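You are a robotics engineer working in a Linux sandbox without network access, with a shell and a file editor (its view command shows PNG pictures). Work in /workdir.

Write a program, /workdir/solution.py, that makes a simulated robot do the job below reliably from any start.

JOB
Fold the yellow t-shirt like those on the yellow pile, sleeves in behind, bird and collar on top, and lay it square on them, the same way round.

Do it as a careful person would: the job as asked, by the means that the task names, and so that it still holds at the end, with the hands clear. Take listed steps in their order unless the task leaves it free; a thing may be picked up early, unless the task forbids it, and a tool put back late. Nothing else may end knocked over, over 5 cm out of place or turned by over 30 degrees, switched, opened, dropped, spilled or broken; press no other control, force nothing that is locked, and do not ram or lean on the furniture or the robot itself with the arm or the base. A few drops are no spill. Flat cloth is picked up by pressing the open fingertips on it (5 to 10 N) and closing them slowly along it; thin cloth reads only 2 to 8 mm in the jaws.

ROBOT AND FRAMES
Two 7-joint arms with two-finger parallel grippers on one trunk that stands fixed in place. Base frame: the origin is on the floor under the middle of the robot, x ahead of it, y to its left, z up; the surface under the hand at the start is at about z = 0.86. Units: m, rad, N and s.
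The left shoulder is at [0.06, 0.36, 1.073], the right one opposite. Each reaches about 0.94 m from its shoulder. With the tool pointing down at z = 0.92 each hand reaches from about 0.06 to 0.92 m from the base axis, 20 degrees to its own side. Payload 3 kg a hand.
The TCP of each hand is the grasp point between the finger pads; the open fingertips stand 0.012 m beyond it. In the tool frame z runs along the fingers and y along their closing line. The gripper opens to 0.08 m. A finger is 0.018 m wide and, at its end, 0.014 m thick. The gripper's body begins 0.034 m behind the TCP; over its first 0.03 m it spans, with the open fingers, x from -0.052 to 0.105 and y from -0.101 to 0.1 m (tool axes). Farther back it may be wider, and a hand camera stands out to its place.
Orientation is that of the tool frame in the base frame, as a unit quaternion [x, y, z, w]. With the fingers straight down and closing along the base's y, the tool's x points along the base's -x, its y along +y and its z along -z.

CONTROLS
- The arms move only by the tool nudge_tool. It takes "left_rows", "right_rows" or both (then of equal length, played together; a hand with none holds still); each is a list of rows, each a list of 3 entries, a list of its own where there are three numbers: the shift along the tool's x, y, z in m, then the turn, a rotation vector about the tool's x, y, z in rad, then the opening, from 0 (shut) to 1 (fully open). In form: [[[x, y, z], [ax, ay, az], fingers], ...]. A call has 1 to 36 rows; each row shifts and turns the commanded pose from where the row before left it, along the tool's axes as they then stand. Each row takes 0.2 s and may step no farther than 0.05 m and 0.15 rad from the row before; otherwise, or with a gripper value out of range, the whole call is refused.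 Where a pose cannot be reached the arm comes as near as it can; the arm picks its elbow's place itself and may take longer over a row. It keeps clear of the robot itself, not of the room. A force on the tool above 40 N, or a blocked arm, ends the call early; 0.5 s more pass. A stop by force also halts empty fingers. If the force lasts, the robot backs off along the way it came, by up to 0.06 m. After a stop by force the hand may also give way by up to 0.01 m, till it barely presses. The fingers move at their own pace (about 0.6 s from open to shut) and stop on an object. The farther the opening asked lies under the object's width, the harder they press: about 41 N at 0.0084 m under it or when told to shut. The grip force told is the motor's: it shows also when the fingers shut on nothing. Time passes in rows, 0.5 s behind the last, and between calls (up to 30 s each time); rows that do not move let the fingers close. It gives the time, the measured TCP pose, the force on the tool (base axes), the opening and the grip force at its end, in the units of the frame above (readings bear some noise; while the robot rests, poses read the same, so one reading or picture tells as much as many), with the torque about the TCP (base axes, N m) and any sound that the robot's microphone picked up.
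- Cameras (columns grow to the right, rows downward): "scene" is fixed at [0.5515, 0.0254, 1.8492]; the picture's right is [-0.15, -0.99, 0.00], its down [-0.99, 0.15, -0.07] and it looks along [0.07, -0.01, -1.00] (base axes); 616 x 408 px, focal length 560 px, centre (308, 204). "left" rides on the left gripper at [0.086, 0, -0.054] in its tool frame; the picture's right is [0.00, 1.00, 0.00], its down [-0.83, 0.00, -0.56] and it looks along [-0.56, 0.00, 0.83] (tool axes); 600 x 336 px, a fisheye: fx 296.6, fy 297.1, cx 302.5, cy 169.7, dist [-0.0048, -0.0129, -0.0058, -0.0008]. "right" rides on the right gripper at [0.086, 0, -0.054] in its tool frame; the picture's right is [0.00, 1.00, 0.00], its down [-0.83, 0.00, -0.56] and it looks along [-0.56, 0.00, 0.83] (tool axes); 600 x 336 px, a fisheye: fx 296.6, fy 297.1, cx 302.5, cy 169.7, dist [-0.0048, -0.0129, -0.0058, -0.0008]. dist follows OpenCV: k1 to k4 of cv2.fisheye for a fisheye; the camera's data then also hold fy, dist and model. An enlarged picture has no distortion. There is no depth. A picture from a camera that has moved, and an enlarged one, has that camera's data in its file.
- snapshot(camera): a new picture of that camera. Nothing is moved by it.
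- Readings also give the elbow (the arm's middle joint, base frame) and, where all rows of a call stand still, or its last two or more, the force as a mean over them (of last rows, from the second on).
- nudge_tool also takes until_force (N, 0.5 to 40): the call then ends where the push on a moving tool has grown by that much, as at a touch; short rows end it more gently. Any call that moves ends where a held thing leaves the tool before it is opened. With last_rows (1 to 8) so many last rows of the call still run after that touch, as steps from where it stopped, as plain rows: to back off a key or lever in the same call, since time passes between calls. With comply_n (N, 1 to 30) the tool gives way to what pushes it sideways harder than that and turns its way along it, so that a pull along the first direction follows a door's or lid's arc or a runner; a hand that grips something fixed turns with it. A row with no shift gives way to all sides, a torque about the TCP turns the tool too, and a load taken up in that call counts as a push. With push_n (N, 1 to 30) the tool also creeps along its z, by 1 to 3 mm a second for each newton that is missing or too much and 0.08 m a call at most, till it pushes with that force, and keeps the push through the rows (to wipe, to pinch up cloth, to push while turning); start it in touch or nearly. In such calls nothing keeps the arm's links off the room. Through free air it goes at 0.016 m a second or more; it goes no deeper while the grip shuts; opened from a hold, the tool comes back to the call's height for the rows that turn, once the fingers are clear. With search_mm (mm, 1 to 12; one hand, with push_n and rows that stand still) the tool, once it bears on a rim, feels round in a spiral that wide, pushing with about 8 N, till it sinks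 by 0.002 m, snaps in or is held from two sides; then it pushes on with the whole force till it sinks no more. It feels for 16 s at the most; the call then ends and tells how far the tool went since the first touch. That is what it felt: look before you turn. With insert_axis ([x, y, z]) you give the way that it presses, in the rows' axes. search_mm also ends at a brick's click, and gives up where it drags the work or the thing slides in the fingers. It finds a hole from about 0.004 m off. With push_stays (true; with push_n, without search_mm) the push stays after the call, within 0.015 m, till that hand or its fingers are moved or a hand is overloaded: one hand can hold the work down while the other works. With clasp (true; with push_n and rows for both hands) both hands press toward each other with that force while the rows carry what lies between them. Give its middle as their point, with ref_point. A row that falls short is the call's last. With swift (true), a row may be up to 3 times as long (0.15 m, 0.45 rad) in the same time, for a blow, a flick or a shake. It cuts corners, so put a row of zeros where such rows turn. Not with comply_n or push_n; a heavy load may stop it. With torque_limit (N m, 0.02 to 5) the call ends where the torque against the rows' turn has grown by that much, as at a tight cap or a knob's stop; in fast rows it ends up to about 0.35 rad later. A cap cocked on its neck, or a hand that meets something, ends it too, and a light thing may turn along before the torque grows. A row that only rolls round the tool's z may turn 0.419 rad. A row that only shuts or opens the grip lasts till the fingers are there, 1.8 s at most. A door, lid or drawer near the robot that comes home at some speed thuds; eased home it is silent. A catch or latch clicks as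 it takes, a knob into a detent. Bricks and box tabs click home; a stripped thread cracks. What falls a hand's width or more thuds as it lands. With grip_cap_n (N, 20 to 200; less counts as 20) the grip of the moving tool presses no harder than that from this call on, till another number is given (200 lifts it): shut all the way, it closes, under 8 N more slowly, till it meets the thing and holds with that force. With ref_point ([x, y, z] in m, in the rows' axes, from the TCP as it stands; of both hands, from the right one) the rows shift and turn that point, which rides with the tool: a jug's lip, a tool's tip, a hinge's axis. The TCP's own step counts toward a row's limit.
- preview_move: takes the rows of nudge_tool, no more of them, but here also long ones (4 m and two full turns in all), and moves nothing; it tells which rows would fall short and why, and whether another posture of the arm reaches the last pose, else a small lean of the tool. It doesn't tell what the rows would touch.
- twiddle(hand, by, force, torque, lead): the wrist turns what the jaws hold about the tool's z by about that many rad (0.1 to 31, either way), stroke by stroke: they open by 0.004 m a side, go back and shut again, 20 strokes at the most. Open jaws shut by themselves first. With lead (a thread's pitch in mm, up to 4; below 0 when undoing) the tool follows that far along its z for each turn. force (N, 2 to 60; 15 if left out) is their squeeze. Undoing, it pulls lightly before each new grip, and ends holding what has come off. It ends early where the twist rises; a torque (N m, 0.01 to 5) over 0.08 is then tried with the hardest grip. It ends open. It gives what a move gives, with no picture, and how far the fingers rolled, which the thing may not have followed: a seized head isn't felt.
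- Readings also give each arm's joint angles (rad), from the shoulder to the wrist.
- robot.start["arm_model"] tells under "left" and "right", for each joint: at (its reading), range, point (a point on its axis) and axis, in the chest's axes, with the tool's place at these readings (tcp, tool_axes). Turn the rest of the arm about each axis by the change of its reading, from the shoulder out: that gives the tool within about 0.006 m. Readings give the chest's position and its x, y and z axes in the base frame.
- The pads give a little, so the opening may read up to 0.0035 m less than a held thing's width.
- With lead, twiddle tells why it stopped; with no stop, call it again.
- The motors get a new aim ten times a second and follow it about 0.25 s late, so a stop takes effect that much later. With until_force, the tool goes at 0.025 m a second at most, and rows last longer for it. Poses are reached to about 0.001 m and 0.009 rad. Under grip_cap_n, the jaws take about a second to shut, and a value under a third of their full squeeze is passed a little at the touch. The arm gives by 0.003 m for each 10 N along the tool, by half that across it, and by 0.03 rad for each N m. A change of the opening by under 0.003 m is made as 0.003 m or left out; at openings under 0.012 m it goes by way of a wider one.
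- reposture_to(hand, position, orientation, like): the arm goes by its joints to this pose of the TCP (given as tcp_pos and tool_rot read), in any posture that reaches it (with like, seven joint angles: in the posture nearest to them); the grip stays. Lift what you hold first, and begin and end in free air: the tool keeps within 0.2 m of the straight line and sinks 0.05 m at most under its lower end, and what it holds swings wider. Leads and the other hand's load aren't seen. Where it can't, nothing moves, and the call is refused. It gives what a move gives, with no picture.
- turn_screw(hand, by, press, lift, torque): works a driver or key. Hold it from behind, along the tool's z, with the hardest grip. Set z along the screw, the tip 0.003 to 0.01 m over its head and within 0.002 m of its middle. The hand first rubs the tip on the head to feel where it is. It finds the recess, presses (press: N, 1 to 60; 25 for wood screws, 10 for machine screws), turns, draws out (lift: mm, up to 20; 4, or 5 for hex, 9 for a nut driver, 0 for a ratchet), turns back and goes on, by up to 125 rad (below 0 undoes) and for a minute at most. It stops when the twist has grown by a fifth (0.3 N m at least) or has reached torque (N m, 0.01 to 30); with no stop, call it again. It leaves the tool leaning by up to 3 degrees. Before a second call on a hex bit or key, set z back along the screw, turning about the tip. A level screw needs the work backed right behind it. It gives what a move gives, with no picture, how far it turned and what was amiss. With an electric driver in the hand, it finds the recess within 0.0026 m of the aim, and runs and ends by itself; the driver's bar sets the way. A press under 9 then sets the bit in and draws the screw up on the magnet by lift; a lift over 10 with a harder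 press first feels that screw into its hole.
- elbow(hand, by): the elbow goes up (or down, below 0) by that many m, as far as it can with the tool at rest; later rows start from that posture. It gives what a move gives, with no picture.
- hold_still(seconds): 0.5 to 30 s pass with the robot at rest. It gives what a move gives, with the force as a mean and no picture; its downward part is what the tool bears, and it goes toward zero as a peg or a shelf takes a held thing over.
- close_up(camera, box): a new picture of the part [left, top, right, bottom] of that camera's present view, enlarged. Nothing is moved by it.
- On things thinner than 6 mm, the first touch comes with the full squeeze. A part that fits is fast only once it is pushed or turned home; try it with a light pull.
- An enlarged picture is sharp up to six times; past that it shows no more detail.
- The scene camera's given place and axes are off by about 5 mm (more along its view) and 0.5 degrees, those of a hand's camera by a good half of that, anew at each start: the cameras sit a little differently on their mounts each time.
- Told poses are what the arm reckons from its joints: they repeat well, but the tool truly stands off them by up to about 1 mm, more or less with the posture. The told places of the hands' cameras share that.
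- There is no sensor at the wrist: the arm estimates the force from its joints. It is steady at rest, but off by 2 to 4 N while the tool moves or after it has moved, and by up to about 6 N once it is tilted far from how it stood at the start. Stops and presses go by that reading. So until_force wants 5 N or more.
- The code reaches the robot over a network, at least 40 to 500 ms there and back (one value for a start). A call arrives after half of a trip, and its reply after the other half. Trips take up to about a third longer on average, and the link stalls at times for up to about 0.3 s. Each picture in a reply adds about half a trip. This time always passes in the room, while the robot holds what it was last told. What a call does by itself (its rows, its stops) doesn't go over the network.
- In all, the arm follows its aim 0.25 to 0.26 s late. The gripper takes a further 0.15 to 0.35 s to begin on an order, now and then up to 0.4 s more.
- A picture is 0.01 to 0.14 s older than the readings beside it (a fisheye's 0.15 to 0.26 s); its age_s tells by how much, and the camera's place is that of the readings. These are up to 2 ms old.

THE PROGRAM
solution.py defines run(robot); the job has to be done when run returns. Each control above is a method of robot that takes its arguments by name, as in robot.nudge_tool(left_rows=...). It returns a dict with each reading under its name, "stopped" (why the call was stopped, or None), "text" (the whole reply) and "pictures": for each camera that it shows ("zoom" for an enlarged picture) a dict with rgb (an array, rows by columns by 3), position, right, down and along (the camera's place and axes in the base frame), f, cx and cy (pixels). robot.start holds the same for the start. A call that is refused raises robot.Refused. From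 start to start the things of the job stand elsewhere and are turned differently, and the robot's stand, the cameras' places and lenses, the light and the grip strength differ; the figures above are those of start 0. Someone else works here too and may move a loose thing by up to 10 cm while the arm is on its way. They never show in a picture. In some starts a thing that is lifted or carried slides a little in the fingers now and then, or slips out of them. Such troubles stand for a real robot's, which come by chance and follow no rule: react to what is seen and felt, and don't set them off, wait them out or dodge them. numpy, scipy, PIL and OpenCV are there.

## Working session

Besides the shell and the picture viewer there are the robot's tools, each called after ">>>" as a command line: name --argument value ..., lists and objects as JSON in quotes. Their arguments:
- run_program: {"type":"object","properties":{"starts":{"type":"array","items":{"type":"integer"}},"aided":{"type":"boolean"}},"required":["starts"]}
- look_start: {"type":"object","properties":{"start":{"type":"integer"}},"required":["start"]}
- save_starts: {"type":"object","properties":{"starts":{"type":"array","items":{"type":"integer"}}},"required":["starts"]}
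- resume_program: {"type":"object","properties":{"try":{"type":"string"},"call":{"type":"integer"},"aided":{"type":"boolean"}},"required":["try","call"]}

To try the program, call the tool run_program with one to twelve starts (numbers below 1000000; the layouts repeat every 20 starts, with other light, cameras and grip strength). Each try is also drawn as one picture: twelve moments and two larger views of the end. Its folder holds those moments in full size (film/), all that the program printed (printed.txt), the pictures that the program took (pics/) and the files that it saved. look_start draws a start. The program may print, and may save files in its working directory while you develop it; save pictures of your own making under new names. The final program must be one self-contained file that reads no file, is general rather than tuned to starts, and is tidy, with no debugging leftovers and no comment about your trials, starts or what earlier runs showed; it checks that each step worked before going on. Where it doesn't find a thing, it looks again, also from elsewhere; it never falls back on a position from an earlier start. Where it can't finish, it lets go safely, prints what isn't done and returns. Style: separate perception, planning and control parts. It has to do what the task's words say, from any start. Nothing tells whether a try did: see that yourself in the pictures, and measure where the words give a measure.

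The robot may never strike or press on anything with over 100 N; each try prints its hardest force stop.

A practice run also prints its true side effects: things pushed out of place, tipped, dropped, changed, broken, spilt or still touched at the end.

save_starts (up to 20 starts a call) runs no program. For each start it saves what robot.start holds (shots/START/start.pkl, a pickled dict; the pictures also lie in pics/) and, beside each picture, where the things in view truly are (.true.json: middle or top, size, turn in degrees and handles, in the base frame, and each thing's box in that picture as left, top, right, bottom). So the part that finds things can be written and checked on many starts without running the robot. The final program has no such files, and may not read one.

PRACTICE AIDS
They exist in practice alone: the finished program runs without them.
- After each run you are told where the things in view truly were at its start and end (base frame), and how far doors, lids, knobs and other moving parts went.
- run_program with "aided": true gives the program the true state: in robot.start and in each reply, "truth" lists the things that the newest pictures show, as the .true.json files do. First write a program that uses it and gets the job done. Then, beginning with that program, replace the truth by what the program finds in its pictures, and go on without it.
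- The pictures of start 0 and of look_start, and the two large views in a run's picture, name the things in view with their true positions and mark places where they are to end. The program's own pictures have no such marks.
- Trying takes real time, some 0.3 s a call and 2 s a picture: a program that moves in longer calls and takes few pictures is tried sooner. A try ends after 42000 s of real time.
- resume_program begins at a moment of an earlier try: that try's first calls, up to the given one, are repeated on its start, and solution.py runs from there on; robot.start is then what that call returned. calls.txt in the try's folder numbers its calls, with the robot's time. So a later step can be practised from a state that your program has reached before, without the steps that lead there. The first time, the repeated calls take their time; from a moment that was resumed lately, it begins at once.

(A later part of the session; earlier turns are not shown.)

View /tmp/m.png

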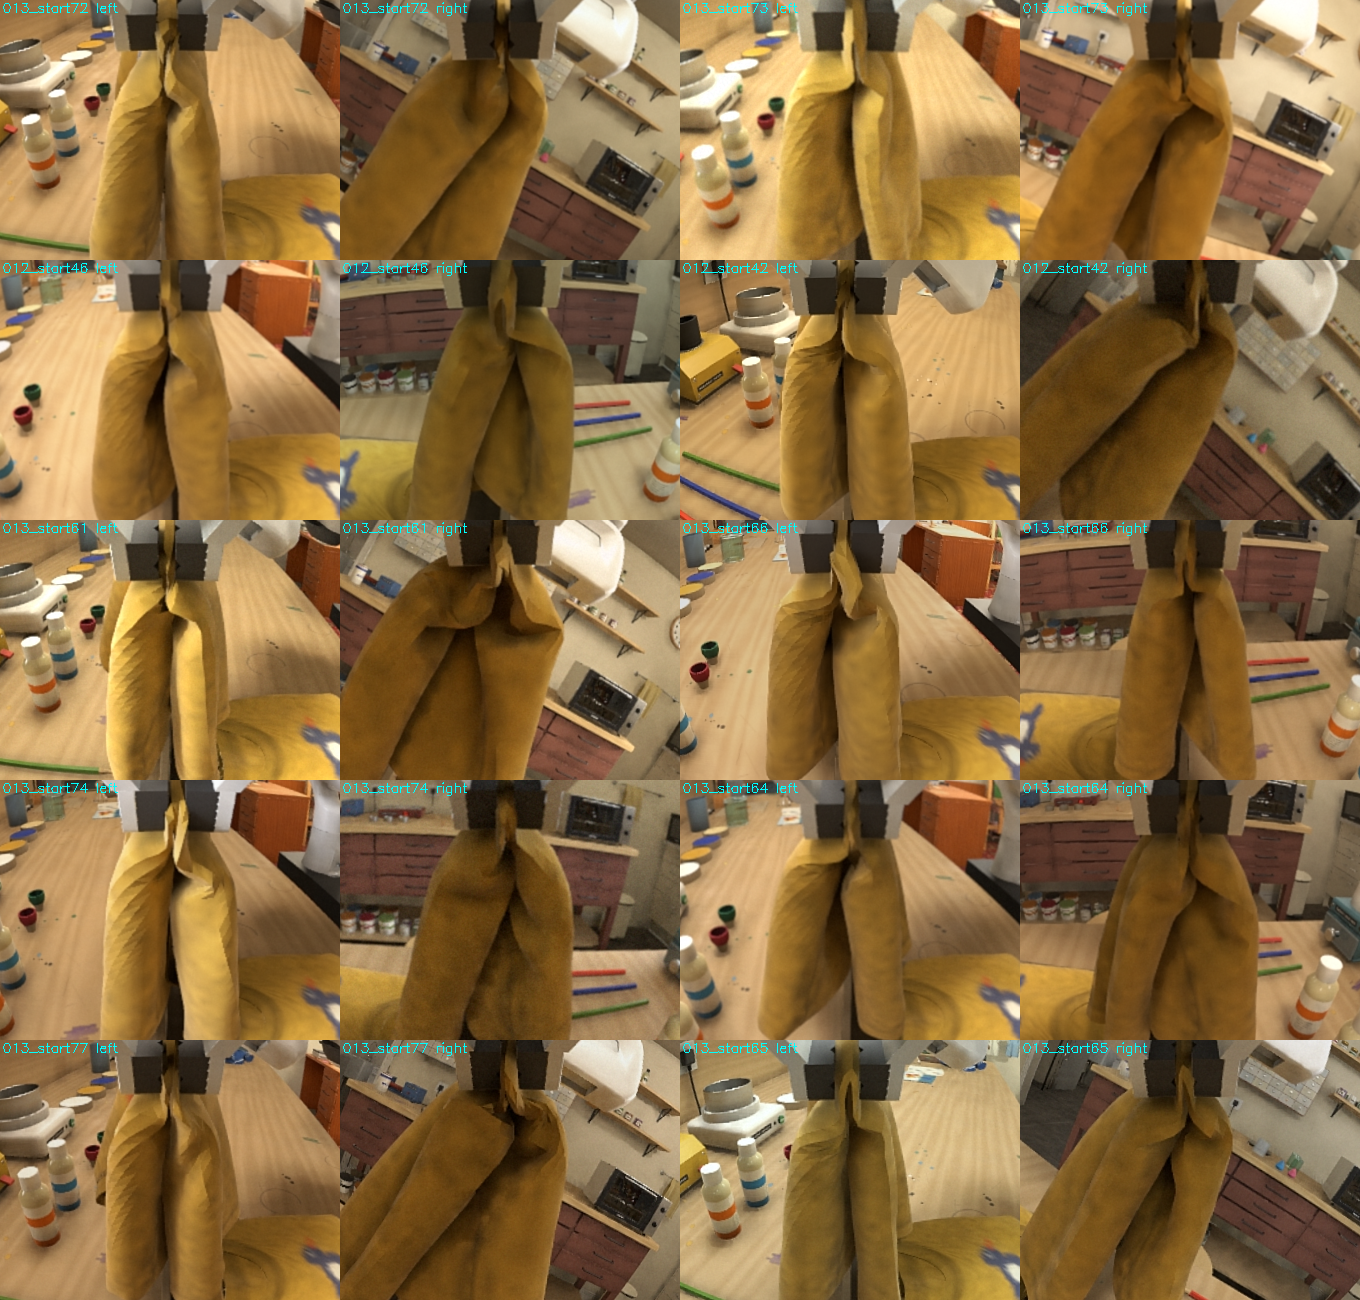

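```bash
cd /workdir && wc -l dev/main.py && sed -n 1,420p dev/main.py
```

```text
870 dev/main.py
"""Fold the flat yellow t-shirt like those on the pile and lay it square on them.

The shirt stays face up. Each of its three folds is made the same way: both hands pinch the
line of the crease, lift it, and drape the cloth so that the part beyond the crease ends up
underneath. The two sides are folded on the table, and the lower half on the pile itself.
"""
from dataclasses import dataclass, fields, replace

import cv2
import numpy as np
from scipy import ndimage, optimize
from scipy.spatial import cKDTree
from scipy.spatial.transform import Rotation

HANDS = ("left", "right")
UP = np.array([0.0, 0.0, 1.0])


class Trouble(Exception):
    """A step did not work."""


def unit(angle):
    return np.array([np.cos(angle), np.sin(angle)])


def heading(vector):
    return float(np.arctan2(vector[1], vector[0]))


def wrap(angle):
    return (angle + np.pi) % (2 * np.pi) - np.pi


def distance(a, b):
    return float(np.linalg.norm(np.subtract(a, b)))


@dataclass(frozen=True)
class Frame:
    """A frame on the table: s runs along `angle`, t to the left of it."""
    origin: np.ndarray
    angle: float

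    @property
    def axes(self):
        return np.array([unit(self.angle), unit(self.angle + np.pi / 2)])

    def world(self, st):
        return self.origin + np.asarray(st) @ self.axes

    def local(self, xy):
        return (np.asarray(xy) - self.origin) @ self.axes.T

    def moved(self, s, t, turn=0.0):
        return Frame(self.world([s, t]), self.angle + turn)


# ---------------------------------------------------------------- perception

CELL = 0.001
MAP_X = np.arange(0.28, 1.0, CELL)
MAP_Y = np.arange(-0.75, 0.75, CELL)
CAMERA_AXES = ("right", "down", "along")
MOUNT_SPREAD = np.array([0.003, 0.003, 0.006, 0.005, 0.005, 0.005, 0.01])   # shift, turn, lens scale


def project(picture, points):
    """Fisheye columns and rows of base-frame points; far outside the picture where out of view."""
    ray = np.asarray(points, float) - picture["position"]
    x, y, z = (ray @ np.asarray(picture[axis]) for axis in CAMERA_AXES)
    radius = np.hypot(x, y) + 1e-9
    angle = np.arctan2(radius, z)
    spread = angle * np.polyval([*picture["dist"][::-1], 1.0], angle ** 2)
    spread = np.where(angle < 1.0, spread, 10.0) / radius
    return picture["cx"] + picture["f"] * spread * x, picture["cy"] + picture["fy"] * spread * y


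def corrected(picture, error):
    """The picture with its camera's data put right by a mount error."""
    axes = np.array([picture[axis] for axis in CAMERA_AXES])
    turned = Rotation.from_rotvec(error[3:6]).as_matrix().T @ axes
    return {**picture, **dict(zip(CAMERA_AXES, turned)), "position": picture["position"] + error[:3] @ axes,
            "f": picture["f"] * (1 + error[6]), "fy": picture["fy"] * (1 + error[6])}


def calibrate(sightings, height_spread):
    """A camera's mount error from (view, map place) sightings of one mark.

    Also gives the mark's position and the worst miss in pixels.
    """
    marks = [np.append(place, view.z) for view, place in sightings]

    def misses(p):
        return np.concatenate([np.subtract(project(corrected(view.picture, p[:7] * MOUNT_SPREAD), p[7:]),
                                           project(view.picture, mark))
                               for (view, _), mark in zip(sightings, marks)])

    best = optimize.least_squares(lambda p: np.r_[misses(p) / 0.4, p[:7], (p[9] - marks[0][2]) / height_spread],
                                  np.r_[np.zeros(7), marks[0]]).x
    return best[:7] * MOUNT_SPREAD, best[7:], np.abs(misses(best)).max()


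def clear_pixels(picture, jaws_open):
    """The pixels of a hand camera's picture that its own fingers leave free."""
    clear = np.ones(picture["rgb"].shape[:2], np.uint8)
    inner = 88 if jaws_open else 0
    finger = np.array([[inner, 58], [175, 58], [250, 175], [inner, 175]])
    for side in (1, -1):
        cv2.fillPoly(clear, [np.int32(finger * [side, 1] + [picture["cx"], picture["cy"]])], 0)
    return clear


@dataclass
class Blob:
    """A connected region on the table, as seen from above."""
    outline: np.ndarray
    centre: np.ndarray
    area: float
    whole: bool
    bird: "Blob | None" = None


class TopView:
    """A picture redrawn as a map of the level plane at height z, sorted into cloth and print."""

    def __init__(self, picture, z, jaws_open=True):
        self.picture, self.z = picture, z
        x, y = np.meshgrid(MAP_X, MAP_Y, indexing="ij")
        u, v = (c.astype(np.float32) for c in project(picture, np.stack([x, y, np.full_like(x, z)], -1)))
        self.seen = cv2.remap(clear_pixels(picture, jaws_open), u, v, cv2.INTER_NEAREST) > 0
        smooth = cv2.GaussianBlur(picture["rgb"].astype(np.float32), (0, 0), 0.8) + 1.0
        red, green, blue = np.moveaxis(cv2.remap(smooth, u, v, cv2.INTER_LINEAR, borderValue=(1, 1, 1)), -1, 0)
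        warm = self.seen & (green > 0.6 * red) & (green < 0.99 * red) & (green > 25)
        paleness = blue / green
        wood = warm & (paleness > 0.55) & (paleness < 0.85)
        bare = np.median(paleness[wood]) if wood.any() else 0.7
        self.cloth = self.solid(warm & (paleness < bare - 0.14), 7)
        self.ink = self.solid(self.cloth & (paleness > bare + 0.03), 3)
        self.bluish = blue > 0.75 * red
        camera = picture["position"]
        self.steep = self.seen & (np.hypot(x - camera[0], y - camera[1]) < 1.3 * (camera[2] - z))

    @staticmethod
    def solid(mask, size):
        disc = cv2.getStructuringElement(cv2.MORPH_ELLIPSE, (size, size))
        closed = cv2.morphologyEx(mask.astype(np.uint8), cv2.MORPH_CLOSE, disc)
        return cv2.morphologyEx(ndimage.binary_fill_holes(closed).astype(np.uint8), cv2.MORPH_OPEN, disc) > 0

    def blobs(self, mask, least_area):
        corner = np.array([MAP_X[0], MAP_Y[0]])
        hidden = ~ndimage.binary_erosion(self.seen, iterations=3)
        count, labels, stats, centres = cv2.connectedComponentsWithStats(mask.astype(np.uint8))
        for label in range(1, count):
            area = stats[label, cv2.CC_STAT_AREA] * CELL ** 2
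            if area >= least_area:
                cells = labels == label
                contours = cv2.findContours(cells.astype(np.uint8), cv2.RETR_EXTERNAL, cv2.CHAIN_APPROX_NONE)[0]
                yield cells, Blob(corner + CELL * max(contours, key=len)[:, 0, ::-1], corner + CELL * centres[label][::-1],
                                  area, not (cells & hidden).any())

    def birds(self, within=True):
        """The printed birds, the largest first."""
        found = [blob for cells, blob in self.blobs(self.ink & within, 4e-4) if self.bluish[cells].mean() > 0.3]
        return sorted(found, key=lambda blob: -blob.area)

    def patches(self):
        """The pieces of yellow cloth, each with its bird if that shows."""
        return [replace(blob, bird=next(iter(self.birds(cells)), None)) for cells, blob in self.blobs(self.cloth, 0.008)]

    def mismatch(self, outline):
        """The share of the near view on both sides of an outline that is not as the outline has it."""
        inside = np.zeros(self.seen.shape, np.uint8)
        cv2.fillPoly(inside, [np.int32((outline - [MAP_X[0], MAP_Y[0]]) / CELL)[:, ::-1]], 1)
        depth = CELL * (cv2.distanceTransform(inside, cv2.DIST_L2, 3) + cv2.distanceTransform(1 - inside, cv2.DIST_L2, 3))
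        band = self.steep & (depth > 0.007) & (depth < 0.03)
        return float((self.cloth != inside)[band].mean()) if band.any() else 1.0


def fit_frame(parts, pivot, pivot_at):
    """The frame that lays model points on the outlines paired with them; points with no match are ignored.

    The search starts from all headings that put the model point `pivot` at the place `pivot_at`.
    """
    trees = [(points, cKDTree(outline)) for points, outline in parts]

    def posed(p):
        return Frame(pivot_at + p[:2], p[2]).moved(*-pivot)

    def cost(p):
        frame = posed(p)
        return sum(np.minimum(np.hypot(tree.query(frame.world(points))[0], 0.002), 0.01).sum() for points, tree in trees)

    start = min((np.array([0, 0, angle]) for angle in np.radians(np.arange(-180, 180, 3))), key=cost)
    simplex = start + np.vstack([np.zeros(3), np.diag([0.004, 0.004, 0.03])])
    return posed(optimize.minimize(cost, start, method="Nelder-Mead", options={"initial_simplex": simplex, "xatol": 2e-4}).x)


def fit_edge(along, across):
    """Robust straight line across = slope * along + offset."""
    start = [0.0, np.median(across)]
    return optimize.least_squares(lambda p: p[0] * along + p[1] - across, start, loss="soft_l1", f_scale=0.002).x


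@dataclass
class Pattern:
    """The spread-out shirt in its own frame: s from the hem to the collar, t from its middle."""
    outline: np.ndarray
    bird: np.ndarray
    bird_centre: np.ndarray
    bird_area: float

    @classmethod
    def measure(cls, patch):
        """The pattern of a patch; None unless that is as symmetric as a spread-out shirt."""
        points, tree = patch.outline[::4], cKDTree(patch.outline)

        def lopsidedness(p):
            frame = Frame(patch.centre, p[0]).moved(0, p[1])
            return tree.query(frame.world(frame.local(points) * [1, -1]))[0].mean()

        angles = heading(patch.bird.centre - patch.centre) + np.radians(np.arange(-40, 41))
        best = min(angles, key=lambda angle: lopsidedness([angle, 0]))
        fit = optimize.minimize(lopsidedness, [best, 0], method="Nelder-Mead",
                                options={"initial_simplex": [[best, 0], [best + 0.01, 0], [best, 0.002]], "xatol": 2e-4})
        if fit.fun > 0.004:
            return None
        frame = Frame(patch.centre, fit.x[0]).moved(0, fit.x[1])
        s, t = frame.local(patch.outline).T
        frame = frame.moved(np.median(s[(s < 0) & (np.abs(t) < 0.08)]), 0)
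        return cls(frame.local(patch.outline), frame.local(patch.bird.outline), frame.local(patch.bird.centre), patch.bird.area)

    @property
    def sleeve_reach(self):
        return np.abs(self.outline[:, 1]).max()

    def shoulder(self, t):
        """How far from the hem the top edge is at t."""
        return self.outline[np.abs(self.outline[:, 1] - t) < 0.003, 0].max()


@dataclass
class Shirt:
    """The shirt as it lies now."""
    pattern: Pattern
    frame: Frame
    outline: np.ndarray

    @classmethod
    def locate(cls, pattern, patch):
        """The shirt in a patch; None unless its front lies flat and face up from hem to collar."""
        if patch.bird is None or patch.bird.area < 0.7 * pattern.bird_area:
            return None
        frame = fit_frame([(pattern.outline[::6], patch.outline), (pattern.bird[::3], patch.bird.outline)],
                          pattern.bird_centre, patch.bird.centre)
        ends = pattern.outline[np.abs(pattern.outline[:, 1]) < 0.045]
        gaps = cKDTree(patch.outline).query(frame.world(ends))[0]
        return cls(pattern, frame, patch.outline) if np.percentile(gaps, 90) < 0.03 else None

    def edge(self, side, s):
        """How far from the middle the cloth reaches on one side (1 left, -1 right) at s."""
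        points = self.frame.local(self.outline)
        return (side * points[np.abs(points[:, 0] - s) < 0.004, 1]).max(initial=0.0)


@dataclass
class Slab:
    """A roughly rectangular patch: a frame in its middle with s toward the collar, and its size."""
    frame: Frame
    length: float
    width: float

    @classmethod
    def measure(cls, outline, angle):
        """The rectangle of an outline whose s axis is near `angle`."""
        centre, _, turn = cv2.minAreaRect(np.float32(outline))
        frame = Frame(np.array(centre), angle + wrap(4 * (np.radians(turn) - angle)) / 4)
        for _ in range(2):
            s, t = frame.local(outline).T
            middle = (s > 0.7 * s.min()) & (s < 0.7 * s.max())
            left, right = (fit_edge(s[middle & (side * t > 0)], t[middle & (side * t > 0)]) for side in (1, -1))
            frame = frame.moved(0, (left[1] + right[1]) / 2, (left[0] + right[0]) / 2)
        width = left[1] - right[1]
        s, t = frame.local(outline).T
        low = np.median(s[(s < 0) & (np.abs(t) < 0.35 * width)])
        high = np.percentile(s[(s > 0) & (np.abs(t) < 0.45 * width)], 90)
        return cls(frame.moved((low + high) / 2, 0), high - low, width)

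    @property
    def corners(self):
        return self.frame.world(np.array([[1, 1], [1, -1], [-1, -1], [-1, 1]]) * [self.length / 2, self.width / 2])


@dataclass
class Pile(Slab):
    """The pile: its rectangle, the height of its top, and its bird in its frame."""
    top: float
    bird: np.ndarray
    bird_centre: np.ndarray
    bird_area: float

    @classmethod
    def from_views(cls, patch, bird, top):
        """From its patch as mapped at the height of its edges, and its bird as mapped at its top."""
        slab = Slab.measure(patch.outline, heading(patch.centre - bird.centre))
        frame = slab.frame
        return cls(frame, slab.length, slab.width, top, frame.local(bird.outline), frame.local(bird.centre), bird.area)

    def placed_by(self, view):
        """The pile where a view's nearest whole bird says it is; None if no such bird shows."""
        expected = self.frame.world(self.bird_centre)
        birds = [bird for bird in view.birds()
                 if bird.whole and 0.6 < bird.area / self.bird_area < 1.6 and distance(bird.centre, expected) < 0.16]
        if not birds:
            return None
        bird = min(birds, key=lambda bird: distance(bird.centre, expected))
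        return replace(self, frame=fit_frame([(self.bird[::2], bird.outline)], self.bird_centre, bird.centre))

    def shift_to(self, other):
        return np.linalg.norm(other.corners - self.corners, axis=1).max()


def faults(packet, pile):
    """What is not neat about the folded shirt that lies on the pile."""
    def overhangs(slab):
        s, t = slab.frame.local(packet.outline).T
        return np.array([s.max(), -s.min(), t.max(), -t.min()]) - np.repeat([slab.length, slab.width], 2) / 2

    own = Slab.measure(packet.outline, pile.frame.angle)
    bird = packet.bird
    checks = {
        "its edges are off the pile's": np.abs(overhangs(pile)).max() > 0.025,
        "its size is not the pile's": max(abs(own.length - pile.length), abs(own.width - pile.width)) > 0.025,
        "something sticks out": overhangs(own).max() > 0.015,
        "its bird is creased or out of place": bird is None or bird.area < 0.85 * pile.bird_area
        or distance(pile.frame.local(bird.centre), pile.bird_centre) > 0.025,
    }
    return [fault for fault, found in checks.items() if found]


# ------------------------------------------------------------------ planning

TIP = 0.012                 # fingertips beyond the TCP
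CAMERA_IN_TOOL = np.array([0.086, 0.0, -0.054])
SHOULDER = {"left": np.array([0.06, 0.36, 1.073]), "right": np.array([0.06, -0.36, 1.073])}
END_INSET = 0.02            # of a side crease's pinches from the hem and the shoulder
EDGE_INSET = 0.015          # of the waist's pinches from the folded edges
SPREAD = 0.014              # a folded shirt gets this much wider while it hangs
TAPER = 0.004               # and more so at its shoulders
PITCH = 0.4                 # lays a pinched crease over toward the outside


def tool_down(yaw):
    """Fingers straight down; at yaw 0 the camera is on the robot's side of the hand."""
    return Rotation.from_euler("z", yaw) * Rotation.from_quat([0, 1, 0, 0])


def tilted(rotation, toward, angle):
    """The tool with its wrist leaning by `angle` toward the heading `toward`."""
    return Rotation.from_rotvec(angle * np.append(unit(toward + np.pi / 2), 0)) * rotation


def stretch(hand, position, rotation):
    """Least distance from the shoulder to the wrist's centre at this pose."""
    axis = rotation.apply(UP)
    to_shoulder = SHOULDER[hand] - (position - 0.207 * axis)
    axial = to_shoulder @ axis
    return np.hypot(axial, np.linalg.norm(to_shoulder - axial * axis) - 0.088)


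def eased(hand, position, rotation):
    """The tool leaning toward its shoulder as little as the arm's reach needs."""
    toward = heading(SHOULDER[hand] - position)
    for angle in np.arange(0, 0.8, 0.01):
        leaning = tilted(rotation, toward, angle)
        if stretch(hand, position, leaning) < 0.708:
            break
    return leaning


def look_pose(hand, target, height, yaw=0.0, tilt=0.16):
    """The pose whose camera faces a point from `height` above it; with more tilt it looks more steeply down."""
    rotation = tilted(tool_down(yaw), yaw, tilt)
    camera = target + height * np.append(-np.tan(0.5 - tilt) * unit(yaw), 1.0)
    position = camera - rotation.apply(CAMERA_IN_TOOL)
    return position, eased(hand, position, rotation)


def survey_poses(hand, mark):
    """Poses that show a mark from several sides and slants, and in several parts of the picture."""
    inward = -1 if hand == "left" else 1
    return [look_pose(hand, mark + [0, aside, 0], height, inward * yaw, tilt) for aside, height, yaw, tilt in (
        (0.14, 0.3, 0.0, 0.16), (-0.14, 0.3, 0.0, 0.16), (0.0, 0.26, 0.0, 0.42), (0.0, 0.22, 1.4, -0.25), (0.0, 0.26, 2.6, 0.16))]


@dataclass(frozen=True)
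class Hold:
    """Both hands on one crease. The jaws close across it and the cameras are on the outside."""
    centre: np.ndarray
    angle: float            # heading from the left hand to the right
    span: float
    z: float                # of the fingertips
    lean: float = 0.0       # wrists apart
    pitch: float = 0.0      # wrists toward the right of the crease's heading

    @classmethod
    def between(cls, left, right, z, lean=0.0):
        return cls((left + right) / 2, heading(right - left), distance(left, right), z, lean)

    def pose(self, hand):
        outward = self.angle + (np.pi if hand == "left" else 0)
        rotation = tilted(tool_down(outward - np.pi), outward, self.lean)
        rotation = tilted(rotation, self.angle - np.pi / 2, self.pitch)
        tip = np.append(self.centre + self.span / 2 * unit(outward), self.z)
        rotation = eased(hand, tip + TIP * UP, rotation)
        return tip - TIP * rotation.apply(UP), rotation

    def at(self, across=0.0, **changes):
        """The hold moved toward the right of the crease's heading."""
        return replace(self, centre=self.centre + across * unit(self.angle - np.pi / 2), **changes)
```

```bash
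cd /workdir && sed -n 420,1000p dev/main.py
```

```text
        return replace(self, centre=self.centre + across * unit(self.angle - np.pi / 2), **changes)

    def aloof(self):
        """High above the hold, with the hands apart and more nearly abreast, where the arms have room."""
        return replace(self, z=self.z + 0.14, span=max(self.span, 0.28), pitch=0.0,
                       angle=self.angle - 0.25 * wrap(self.angle + np.pi / 2))

    def blend(self, other, share):
        return Hold(*((1 - share) * getattr(self, field.name) + share * getattr(other, field.name) for field in fields(self)))


@dataclass
class Fold:
    """The holds of one fold: where to pinch, the way up, the way down, and where to pat it flat."""
    pinch: Hold
    lift: list
    drape: list
    pats: list


def half_width(pile):
    return (pile.width - SPREAD) / 2


def crease_ends(shirt, side, pile):
    """The hem and shoulder pinches (s, t) of one side's crease."""
    hem, top = side * (half_width(pile) + TAPER), side * (half_width(pile) - TAPER)
    return np.array([[END_INSET, hem], [shirt.pattern.shoulder(top) - END_INSET, top]])


def is_folded(shirt, side, pile):
    ends = crease_ends(shirt, side, pile) * [1, side]
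    return all(shirt.edge(side, s) < t + 0.022 for s, t in np.linspace(ends[0], ends[1], 30))


def leading_side(shirt):
    """The side to fold first: with the hands uncrossed on its crease, it lies to their left."""
    return 1 if np.cos(shirt.frame.angle + np.pi / 3) > 0 else -1


def side_pinch(shirt, side, pile, table):
    return Hold.between(*shirt.frame.world(crease_ends(shirt, side, pile)[::leading_side(shirt)]), table + 0.003)


def tuck(end, outward, table):
    """The last holds of a side fold, shallow so that the short flap at the hem is swept under."""
    return [end.at(-outward * behind, z=table + height, pitch=outward * PITCH)
            for behind, height in ((0.065, 0.048), (0.03, 0.024), (0.0, 0.016))]


def crease_pats(end, outward, table):
    return [end.at(-outward * 0.004, z=table + 0.014, span=share * end.span, lean=lean) for share, lean in CREASE_PATS]


CREASE_PATS = ((1.0, 0.0), (0.72, 0.05), (0.44, 0.15))


def turning_fold(shirt, pile, table, opening):
    """Lift the shirt clear by its leading crease, turn it aslant for both arms, and drape it over the flap."""
    side = leading_side(shirt)
    start = side_pinch(shirt, side, pile, table)
    centre, angle = ([0.688, -0.085], -0.87) if side == 1 else ([0.668, -0.165], -2.09)
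    clear_of_pile = np.clip(pile.corners[:, 1].min() - 0.135, -0.06, 0.0)
    end = replace(start, centre=np.add(centre, [0, clear_of_pile]), angle=angle)
    hang = half_width(pile) + shirt.pattern.sleeve_reach - opening / 2
    top = end.at(hang + 0.06, z=table + hang + 0.03)
    lift = [start.blend(top, 0.12).at(z=table + 0.15), start.blend(top, 0.35).at(z=table + hang + 0.015), top]
    return Fold(start, lift, [end.at(hang + 0.03, z=table + hang), *tuck(end, -1, table)], crease_pats(end, -1, table))


def standing_fold(shirt, side, pile, table, opening):
    """Raise one crease toward the other till its sleeve hangs free, then drape it back over the flap."""
    start = side_pinch(shirt, side, pile, table)
    outward = -side * leading_side(shirt)
    high = table + shirt.pattern.sleeve_reach - half_width(pile) - opening / 2 + 0.02
    lift = [start.at(outward * (short - 2 * half_width(pile)), z=high) for short in (0.053, 0.038)]
    return Fold(start, lift, tuck(start, outward, table), crease_pats(start, outward, table))


def waist_pinch(shirt, pile, table):
    """The hold across the strip, a pile's length from the collar, and the length of the part below it."""
    strip = Slab.measure(shirt.outline, shirt.frame.angle)
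    s = min(strip.length / 2 - pile.length - 0.002, -0.004)
    square = replace(shirt, frame=strip.frame)
    left, right = (strip.frame.world([s, side * (square.edge(side, s) - EDGE_INSET)]) for side in (1, -1))
    return Hold.between(left, right, table + 0.008, lean=0.13), strip.length / 2 + s


def stacking_fold(start, lower_length, pile, opening):
    """Carry the halved strip past the pile's collar end and swing it down onto the pile, taut all the way.

    While it hangs the fingers toe in, which keeps the side flaps shut.
    """
    hang = lower_length + 0.012 - opening / 2
    reach = hang + 0.035
    end = replace(start, centre=pile.frame.world([0.023 - pile.length / 2, 0]), lean=0.3,
                  angle=start.angle + wrap(pile.frame.angle - np.pi / 2 - start.angle))
    over = end.at(-reach, z=pile.top + hang + 0.025, lean=0.4)
    lift = [start.blend(over, 0.05).at(z=start.z + hang + 0.04), start.blend(over, 0.2).at(z=over.z), over]
    drape = [end.at(-reach * (1 - np.sin(swing)), z=pile.top + 0.022 + (hang - 0.035) * np.cos(swing),
                    lean=np.interp(swing, [np.pi / 4, np.pi / 2], [over.lean, end.lean]), pitch=min(PITCH, 0.8 * swing))
             for swing in np.linspace(0, np.pi / 2, 7)]
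    pats = [replace(end, centre=pile.frame.world([share * pile.length, 0]), z=pile.top + 0.028, span=0.115, lean=0.26)
            for share in (-0.29, -0.06, 0.17)]
    return Fold(start, lift, drape, pats)


# ------------------------------------------------------------------- control

JAW = 0.08                  # full opening
PINCH_N, PAT_N = 8, 12
POSTURE = {"left": [0.5, 0.6, 0.0, 1.7, 0.0, 1.0, -0.8],        # the right elbow stays out to its side,
           "right": [-0.5, 1.15, 1.3, 1.4, -1.1, 1.3, -1.2]}    # which leaves room for the left hand
TABLE_Z = 0.86
SIDE_OPENING, WAIST_OPENING = 0.035, 0.052      # of the jaws before a pinch
TWO_LAYERS, FOUR_LAYERS = 0.002, 0.0044         # least readings of a good pinch
EMPTY = 0.001
PAT_OPENING = 0.04


class Arms:
    """Moves the hands along base-frame poses."""

    def __init__(self, robot):
        self.robot, self.reading = robot, robot.start
        self.opening = JAW

    def pose(self, hand):
        return np.array(self.reading[f"{hand}_tcp_pos"]), Rotation.from_quat(self.reading[f"{hand}_tool_rot"])

    def width(self, hand):
        return self.reading[f"{hand}_gripper_width"]

    def note(self, reading):
        """Whether a call ran to its end.

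        Cloth that settles in the jaws can read as a drop, so that stop counts only if the jaws are empty.
        """
        self.reading, stop = reading, reading["stopped"]
        if stop and not ("left the tool" in stop and min(map(self.width, HANDS)) > EMPTY):
            raise Trouble(stop)
        return not stop

    def nudge(self, **arguments):
        try:
            return self.note(self.robot.nudge_tool(**arguments))
        except self.robot.Refused as refusal:
            raise Trouble(f"a move was refused ({refusal})") from refusal

    def travel(self, hand, pose):
        """Through free air to a pose: into the arm's working posture if there is a way, else straight."""
        try:
            self.note(self.robot.reposture_to(hand=hand, position=pose[0].tolist(),
                                              orientation=pose[1].as_quat().tolist(), like=POSTURE[hand]))
        except self.robot.Refused:
            self.straight({hand: pose}, 0.035)

    def rows(self, hand, track):
        position, rotation = self.pose(hand)
        rows = []
        for next_position, next_rotation in track:
            rows.append([rotation.inv().apply(next_position - position).tolist(),
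                         (rotation.inv() * next_rotation).as_rotvec().tolist(), self.opening / JAW])
            position, rotation = next_position, next_rotation
        return rows

    def play(self, tracks):
        """One row for each pose of the hands' tracks."""
        lead = next(iter(tracks))
        done = 0
        while done < len(tracks[lead]):
            part = {hand: track[done:done + 36] for hand, track in tracks.items()}
            if self.nudge(**{f"{hand}_rows": self.rows(hand, track) for hand, track in part.items()}):
                done += 36
            else:
                done += max(1, np.argmin([distance(self.pose(lead)[0], position) for position, _ in part[lead]]))
        for hand, track in tracks.items():
            if distance(self.pose(hand)[0], track[-1][0]) > 0.012:
                raise Trouble(f"the {hand} hand fell short")

    @staticmethod
    def sampled(poses_at, step):
        """The hands' tracks along poses_at(0..1), in steps no longer than given."""
        count = 1
        while True:
            poses = [poses_at(share) for share in np.linspace(0, 1, count + 1)]
            worst = max(max(distance(a[hand][0], b[hand][0]) / step, (a[hand][1].inv() * b[hand][1]).magnitude() / 0.11)
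                        for a, b in zip(poses, poses[1:]) for hand in a)
            if worst <= 1:
                return {hand: [pose[hand] for pose in poses[1:]] for hand in poses[0]}
            count = int(np.ceil(count * worst))

    def straight(self, targets, step):
        def between(start, end, share):
            turn = (start[1].inv() * end[1]).as_rotvec()
            return start[0] + share * (end[0] - start[0]), start[1] * Rotation.from_rotvec(share * turn)

        starts = {hand: self.pose(hand) for hand in targets}
        self.play(self.sampled(lambda share: {hand: between(starts[hand], targets[hand], share) for hand in targets}, step))

    def shift(self, shifts):
        """Hands straight by so much, without turning."""
        self.straight({hand: (self.pose(hand)[0] + shifts[hand], self.pose(hand)[1]) for hand in shifts}, 0.03)

    def follow(self, holds, step):
        """Both hands from the first hold, where they are, through the others."""
        legs = [self.sampled(lambda share: {hand: start.blend(end, share).pose(hand) for hand in HANDS}, step)
                for start, end in zip(holds, holds[1:])]
        self.play({hand: [pose for leg in legs for pose in leg[hand]] for hand in HANDS})

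    def work_jaws(self, openings, **options):
        rows = [[[0, 0, 0], [0, 0, 0], float(opening) / JAW] for opening in openings]
        self.opening = float(openings[-1])
        if not self.nudge(left_rows=rows, right_rows=rows, **options):
            self.nudge(left_rows=rows[-1:], right_rows=rows[-1:], **options)

    def press(self, force):
        """Both hands down till they bear on what is under them."""
        for _ in range(4):
            self.work_jaws([self.opening] * 9, push_n=force)
            if all(self.reading[f"{hand}_wrist_force"][2] > 0.65 * force for hand in HANDS):
                return
        raise Trouble("the fingertips found nothing to press on")


class Folder:
    """The job, step by step."""

    def __init__(self, robot):
        self.robot, self.arms = robot, Arms(robot)
        self.mounts = {hand: np.zeros(7) for hand in HANDS}
        self.table = TABLE_Z
        self.pattern = self.pile = None
        self.shirt_at = np.array([0.62, SHOULDER["right"][1] / 2])

    # Looking

    def view(self, hand, z):
        picture = self.robot.snapshot(camera=hand)["pictures"][hand]
        return TopView(corrected(picture, self.mounts[hand]), z, self.arms.opening == JAW)

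    def search(self, hand, near, z, height, fits, name):
        """The nearest whole patch that fits, looking from one place after another."""
        places = [near + offset for offset in ([0, 0], [0, 0], [0, 0.15], [0, -0.15], [-0.1, 0], [0.1, 0])]
        for index, place in enumerate(places):
            self.arms.travel(hand, look_pose(hand, np.append(place, z), height))
            patches = sorted(filter(fits, self.view(hand, z).patches()), key=lambda patch: distance(patch.centre, near))
            if patches and patches[0].whole:
                return patches[0]
            if patches and index == 0:
                places[1] = patches[0].centre
        raise Trouble(f"{name} is not to be seen")

    def find_shirt_patch(self):
        patch = self.search("right", self.shirt_at, self.table + 0.005, 0.48, lambda patch: patch.area > 0.04, "the shirt")
        self.shirt_at = patch.centre
        return patch

    def find_pile_patch(self, near, z):
        return self.search("left", near, z, 0.34, lambda patch: patch.bird and patch.area < 0.05, "the pile")

    def survey_mark(self, hand, find, z, height_spread):
        """Calibrate a hand's camera on the bird that `find` gives, and return that bird's position."""
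        for _ in range(3):
            mark, sightings = np.append(find(), z), []
            for pose in survey_poses(hand, mark):
                self.arms.travel(hand, pose)
                view = self.view(hand, z)
                sightings += [(view, bird.centre) for bird in view.birds() if distance(bird.centre, mark[:2]) < 0.04][:1]
            if len(sightings) >= 3:
                error, mark, miss = calibrate(sightings, height_spread)
                if miss < 2.0:
                    self.mounts[hand] = error
                    break
        return mark

    def measure_pile(self, near, top):
        patch = self.find_pile_patch(near, top)
        self.arms.travel("left", look_pose("left", np.append(patch.centre, top), 0.28, tilt=0.42))
        view = self.view("left", top)
        edges = TopView(view.picture, top - 0.012).patches()
        if not edges or not view.birds():
            raise Trouble("the pile could not be measured")
        self.pile = Pile.from_views(min(edges, key=lambda edge: distance(edge.centre, patch.centre)),
                                    min(view.birds(), key=lambda bird: distance(bird.centre, patch.bird.centre)), top)

    def survey(self):
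        self.arms.work_jaws([JAW])
        pile_near = np.array([0.6, SHOULDER["left"][1] - 0.06])
        mark = self.survey_mark("left", lambda: self.find_pile_patch(pile_near, self.table + 0.04).bird.centre,
                                self.table + 0.04, 0.03)
        self.measure_pile(mark[:2], mark[2])
        self.survey_mark("right", lambda: (lambda patch: (patch.bird or patch).centre)(self.find_shirt_patch()),
                         self.table + 0.005, 0.003)
        for _ in range(3):
            patch = self.find_shirt_patch()
            self.pattern = patch.bird and Pattern.measure(patch)
            if self.pattern:
                return
        raise Trouble("the shirt does not lie spread out and face up")

    def stand_back(self):
        """The hands open and up to their lookouts, the one farther from its own first."""
        poses = {"left": look_pose("left", np.append(self.pile.frame.origin, self.pile.top), 0.34),
                 "right": look_pose("right", np.append(self.shirt_at, self.table + 0.005), 0.48)}
        for hand in sorted(HANDS, key=lambda hand: -distance(self.arms.pose(hand)[0][:2], poses[hand][0][:2])):
            self.arms.travel(hand, poses[hand])
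        self.arms.work_jaws([JAW])

    def look(self):
        """The shirt as it lies now; the pile is measured anew if it has been moved."""
        self.stand_back()
        seen = self.pile.placed_by(self.view("left", self.pile.top))
        if seen is None or self.pile.shift_to(seen) > 0.012:
            self.measure_pile(self.pile.frame.origin, self.pile.top)
        for _ in range(2):
            shirt = Shirt.locate(self.pattern, self.find_shirt_patch())
            if shirt:
                return shirt
        raise Trouble("the shirt's front no longer lies flat")

    # Handling

    def pinch(self, hold, opening, least, shirt):
        """Pinch up the cloth at a hold and raise it a little; a thin pinch is made anew with wider jaws."""
        arms = self.arms
        for hand in reversed(HANDS):
            arms.travel(hand, hold.aloof().pose(hand))
        arms.opening = opening
        hover = hold.at(z=hold.z + 0.05)
        arms.follow([hold.aloof(), hold.at(z=hold.z + 0.08), hover], 0.035)
        if max(self.view(hand, hold.z).mismatch(shirt.outline) for hand in HANDS) > 0.12:
            raise Trouble("the shirt has been moved")
        for wider in (0.0, 0.008, 0.016):
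            arms.follow([hover, hold.at(z=hold.z + 0.008)], 0.02)
            if wider:
                arms.work_jaws([opening + wider])
            arms.press(PINCH_N)
            arms.work_jaws(np.linspace(opening + wider, 0, 6), push_n=PINCH_N)
            arms.straight({hand: hover.pose(hand) for hand in HANDS}, 0.015)
            if min(map(arms.width, HANDS)) >= least:
                return hover
        raise Trouble("the fingers do not get all of the cloth")

    def drape(self, fold, opening):
        """From the top of the lift down, let go, and draw the fingers off the crease."""
        arms, end = self.arms, fold.drape[-1]
        if min(map(arms.width, HANDS)) < EMPTY:
            raise Trouble("the cloth has slipped out")
        arms.follow([fold.lift[-1], *fold.drape[:-2]], 0.024)
        arms.follow(fold.drape[-3:], 0.016)
        arms.work_jaws([opening])
        off = end.at(0.022 * np.sign(end.pitch), z=end.z + 0.025)
        arms.follow([end, off], 0.015)
        self.pat(off, fold.pats)

    def pat(self, hold, pats):
        """From a hold, press the cloth flat at one place after another, then go up and away."""
        arms = self.arms
        way = [hold, hold.at(z=hold.z + 0.02)]
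        arms.follow(way, 0.02)
        way = way[1:]
        arms.opening = PAT_OPENING if hold.z > 0.93 else 0.004
        for pat in pats:
            above = pat.at(z=pat.z + 0.028)
            arms.follow([*way, above, pat], 0.025)
            arms.press(PAT_N)
            arms.straight({hand: above.pose(hand) for hand in HANDS}, 0.02)
            way = [above]
        arms.follow([*way, way[-1].aloof()], 0.03)

    def let_go(self):
        """Set down whatever the hands hold, open them and lift them clear."""
        arms = self.arms
        if arms.opening == 0:
            drops = {}
            for hand in HANDS:
                position = arms.pose(hand)[0]
                floor = self.pile.top + 0.02 if distance(position[:2], self.pile.frame.origin) < 0.2 else self.table
                drops[hand] = min(0.0, floor + 0.028 - position[2]) * UP
            try:
                arms.shift(drops)
            finally:
                arms.work_jaws([SIDE_OPENING])
        arms.shift({hand: max(0.0, self.table + 0.17 - arms.pose(hand)[0][2]) * UP for hand in HANDS})

    # The folds

    def fold_side(self, shirt, sides, opening):
        if len(sides) == 2:
            fold, step = turning_fold(shirt, self.pile, self.table, opening), 0.035
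        else:
            fold, step = standing_fold(shirt, sides[0], self.pile, self.table, opening), 0.02
        raised = self.pinch(fold.pinch, opening, TWO_LAYERS, shirt)
        self.arms.follow([raised, *fold.lift], step)
        self.drape(fold, opening)

    def stack(self, shirt, opening):
        start, lower_length = waist_pinch(shirt, self.pile, self.table)
        raised = self.pinch(start, opening, FOUR_LAYERS, shirt)
        fold = stacking_fold(start, lower_length, self.pile, opening)
        self.arms.follow([raised, *fold.lift], 0.025)
        for _ in range(3):
            seen = [self.pile.placed_by(self.view(hand, self.pile.top)) for hand in HANDS]
            seen = [pile for pile in seen if pile]
            if not seen or min(self.pile.shift_to(pile) for pile in seen) < 0.015:
                break
            over, self.pile = fold.lift[-1], seen[0]
            fold = stacking_fold(start, lower_length, self.pile, opening)
            self.arms.follow([over, fold.lift[-1]], 0.025)
        self.drape(fold, opening)

    def fold_and_stack(self):
        """Look, make whichever fold is due, and look again, till the shirt is on the pile."""
        for _ in range(8):
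            shirt = self.look()
            sides = [side for side in (1, -1) if not is_folded(shirt, side, self.pile)]
            try:
                if not sides:
                    return self.stack(shirt, WAIST_OPENING)
                self.fold_side(shirt, sides, SIDE_OPENING)
            except Trouble as trouble:
                print("Trying again:", trouble)
                self.let_go()
        raise Trouble("the folds did not come right")

    def inspect(self):
        self.stand_back()
        z = self.pile.top + 0.02
        self.arms.travel("left", look_pose("left", np.append(self.pile.frame.origin, z), 0.28, tilt=0.42))
        patches = self.view("left", z).patches()
        if not patches:
            raise Trouble("the folded shirt is not to be seen")
        found = faults(min(patches, key=lambda patch: distance(patch.centre, self.pile.frame.origin)), self.pile)
        if found:
            raise Trouble("the shirt lies on the pile, but " + " and ".join(found))


def run(robot):
    folder = Folder(robot)
    try:
        folder.survey()
        folder.fold_and_stack()
        folder.inspect()
        print("Done: the shirt lies folded on the pile.")
    except Trouble as trouble:
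        print("Not done:", trouble)
        try:
            folder.let_go()
        except Trouble as more:
            print("The hands could not be drawn clear:", more)
```

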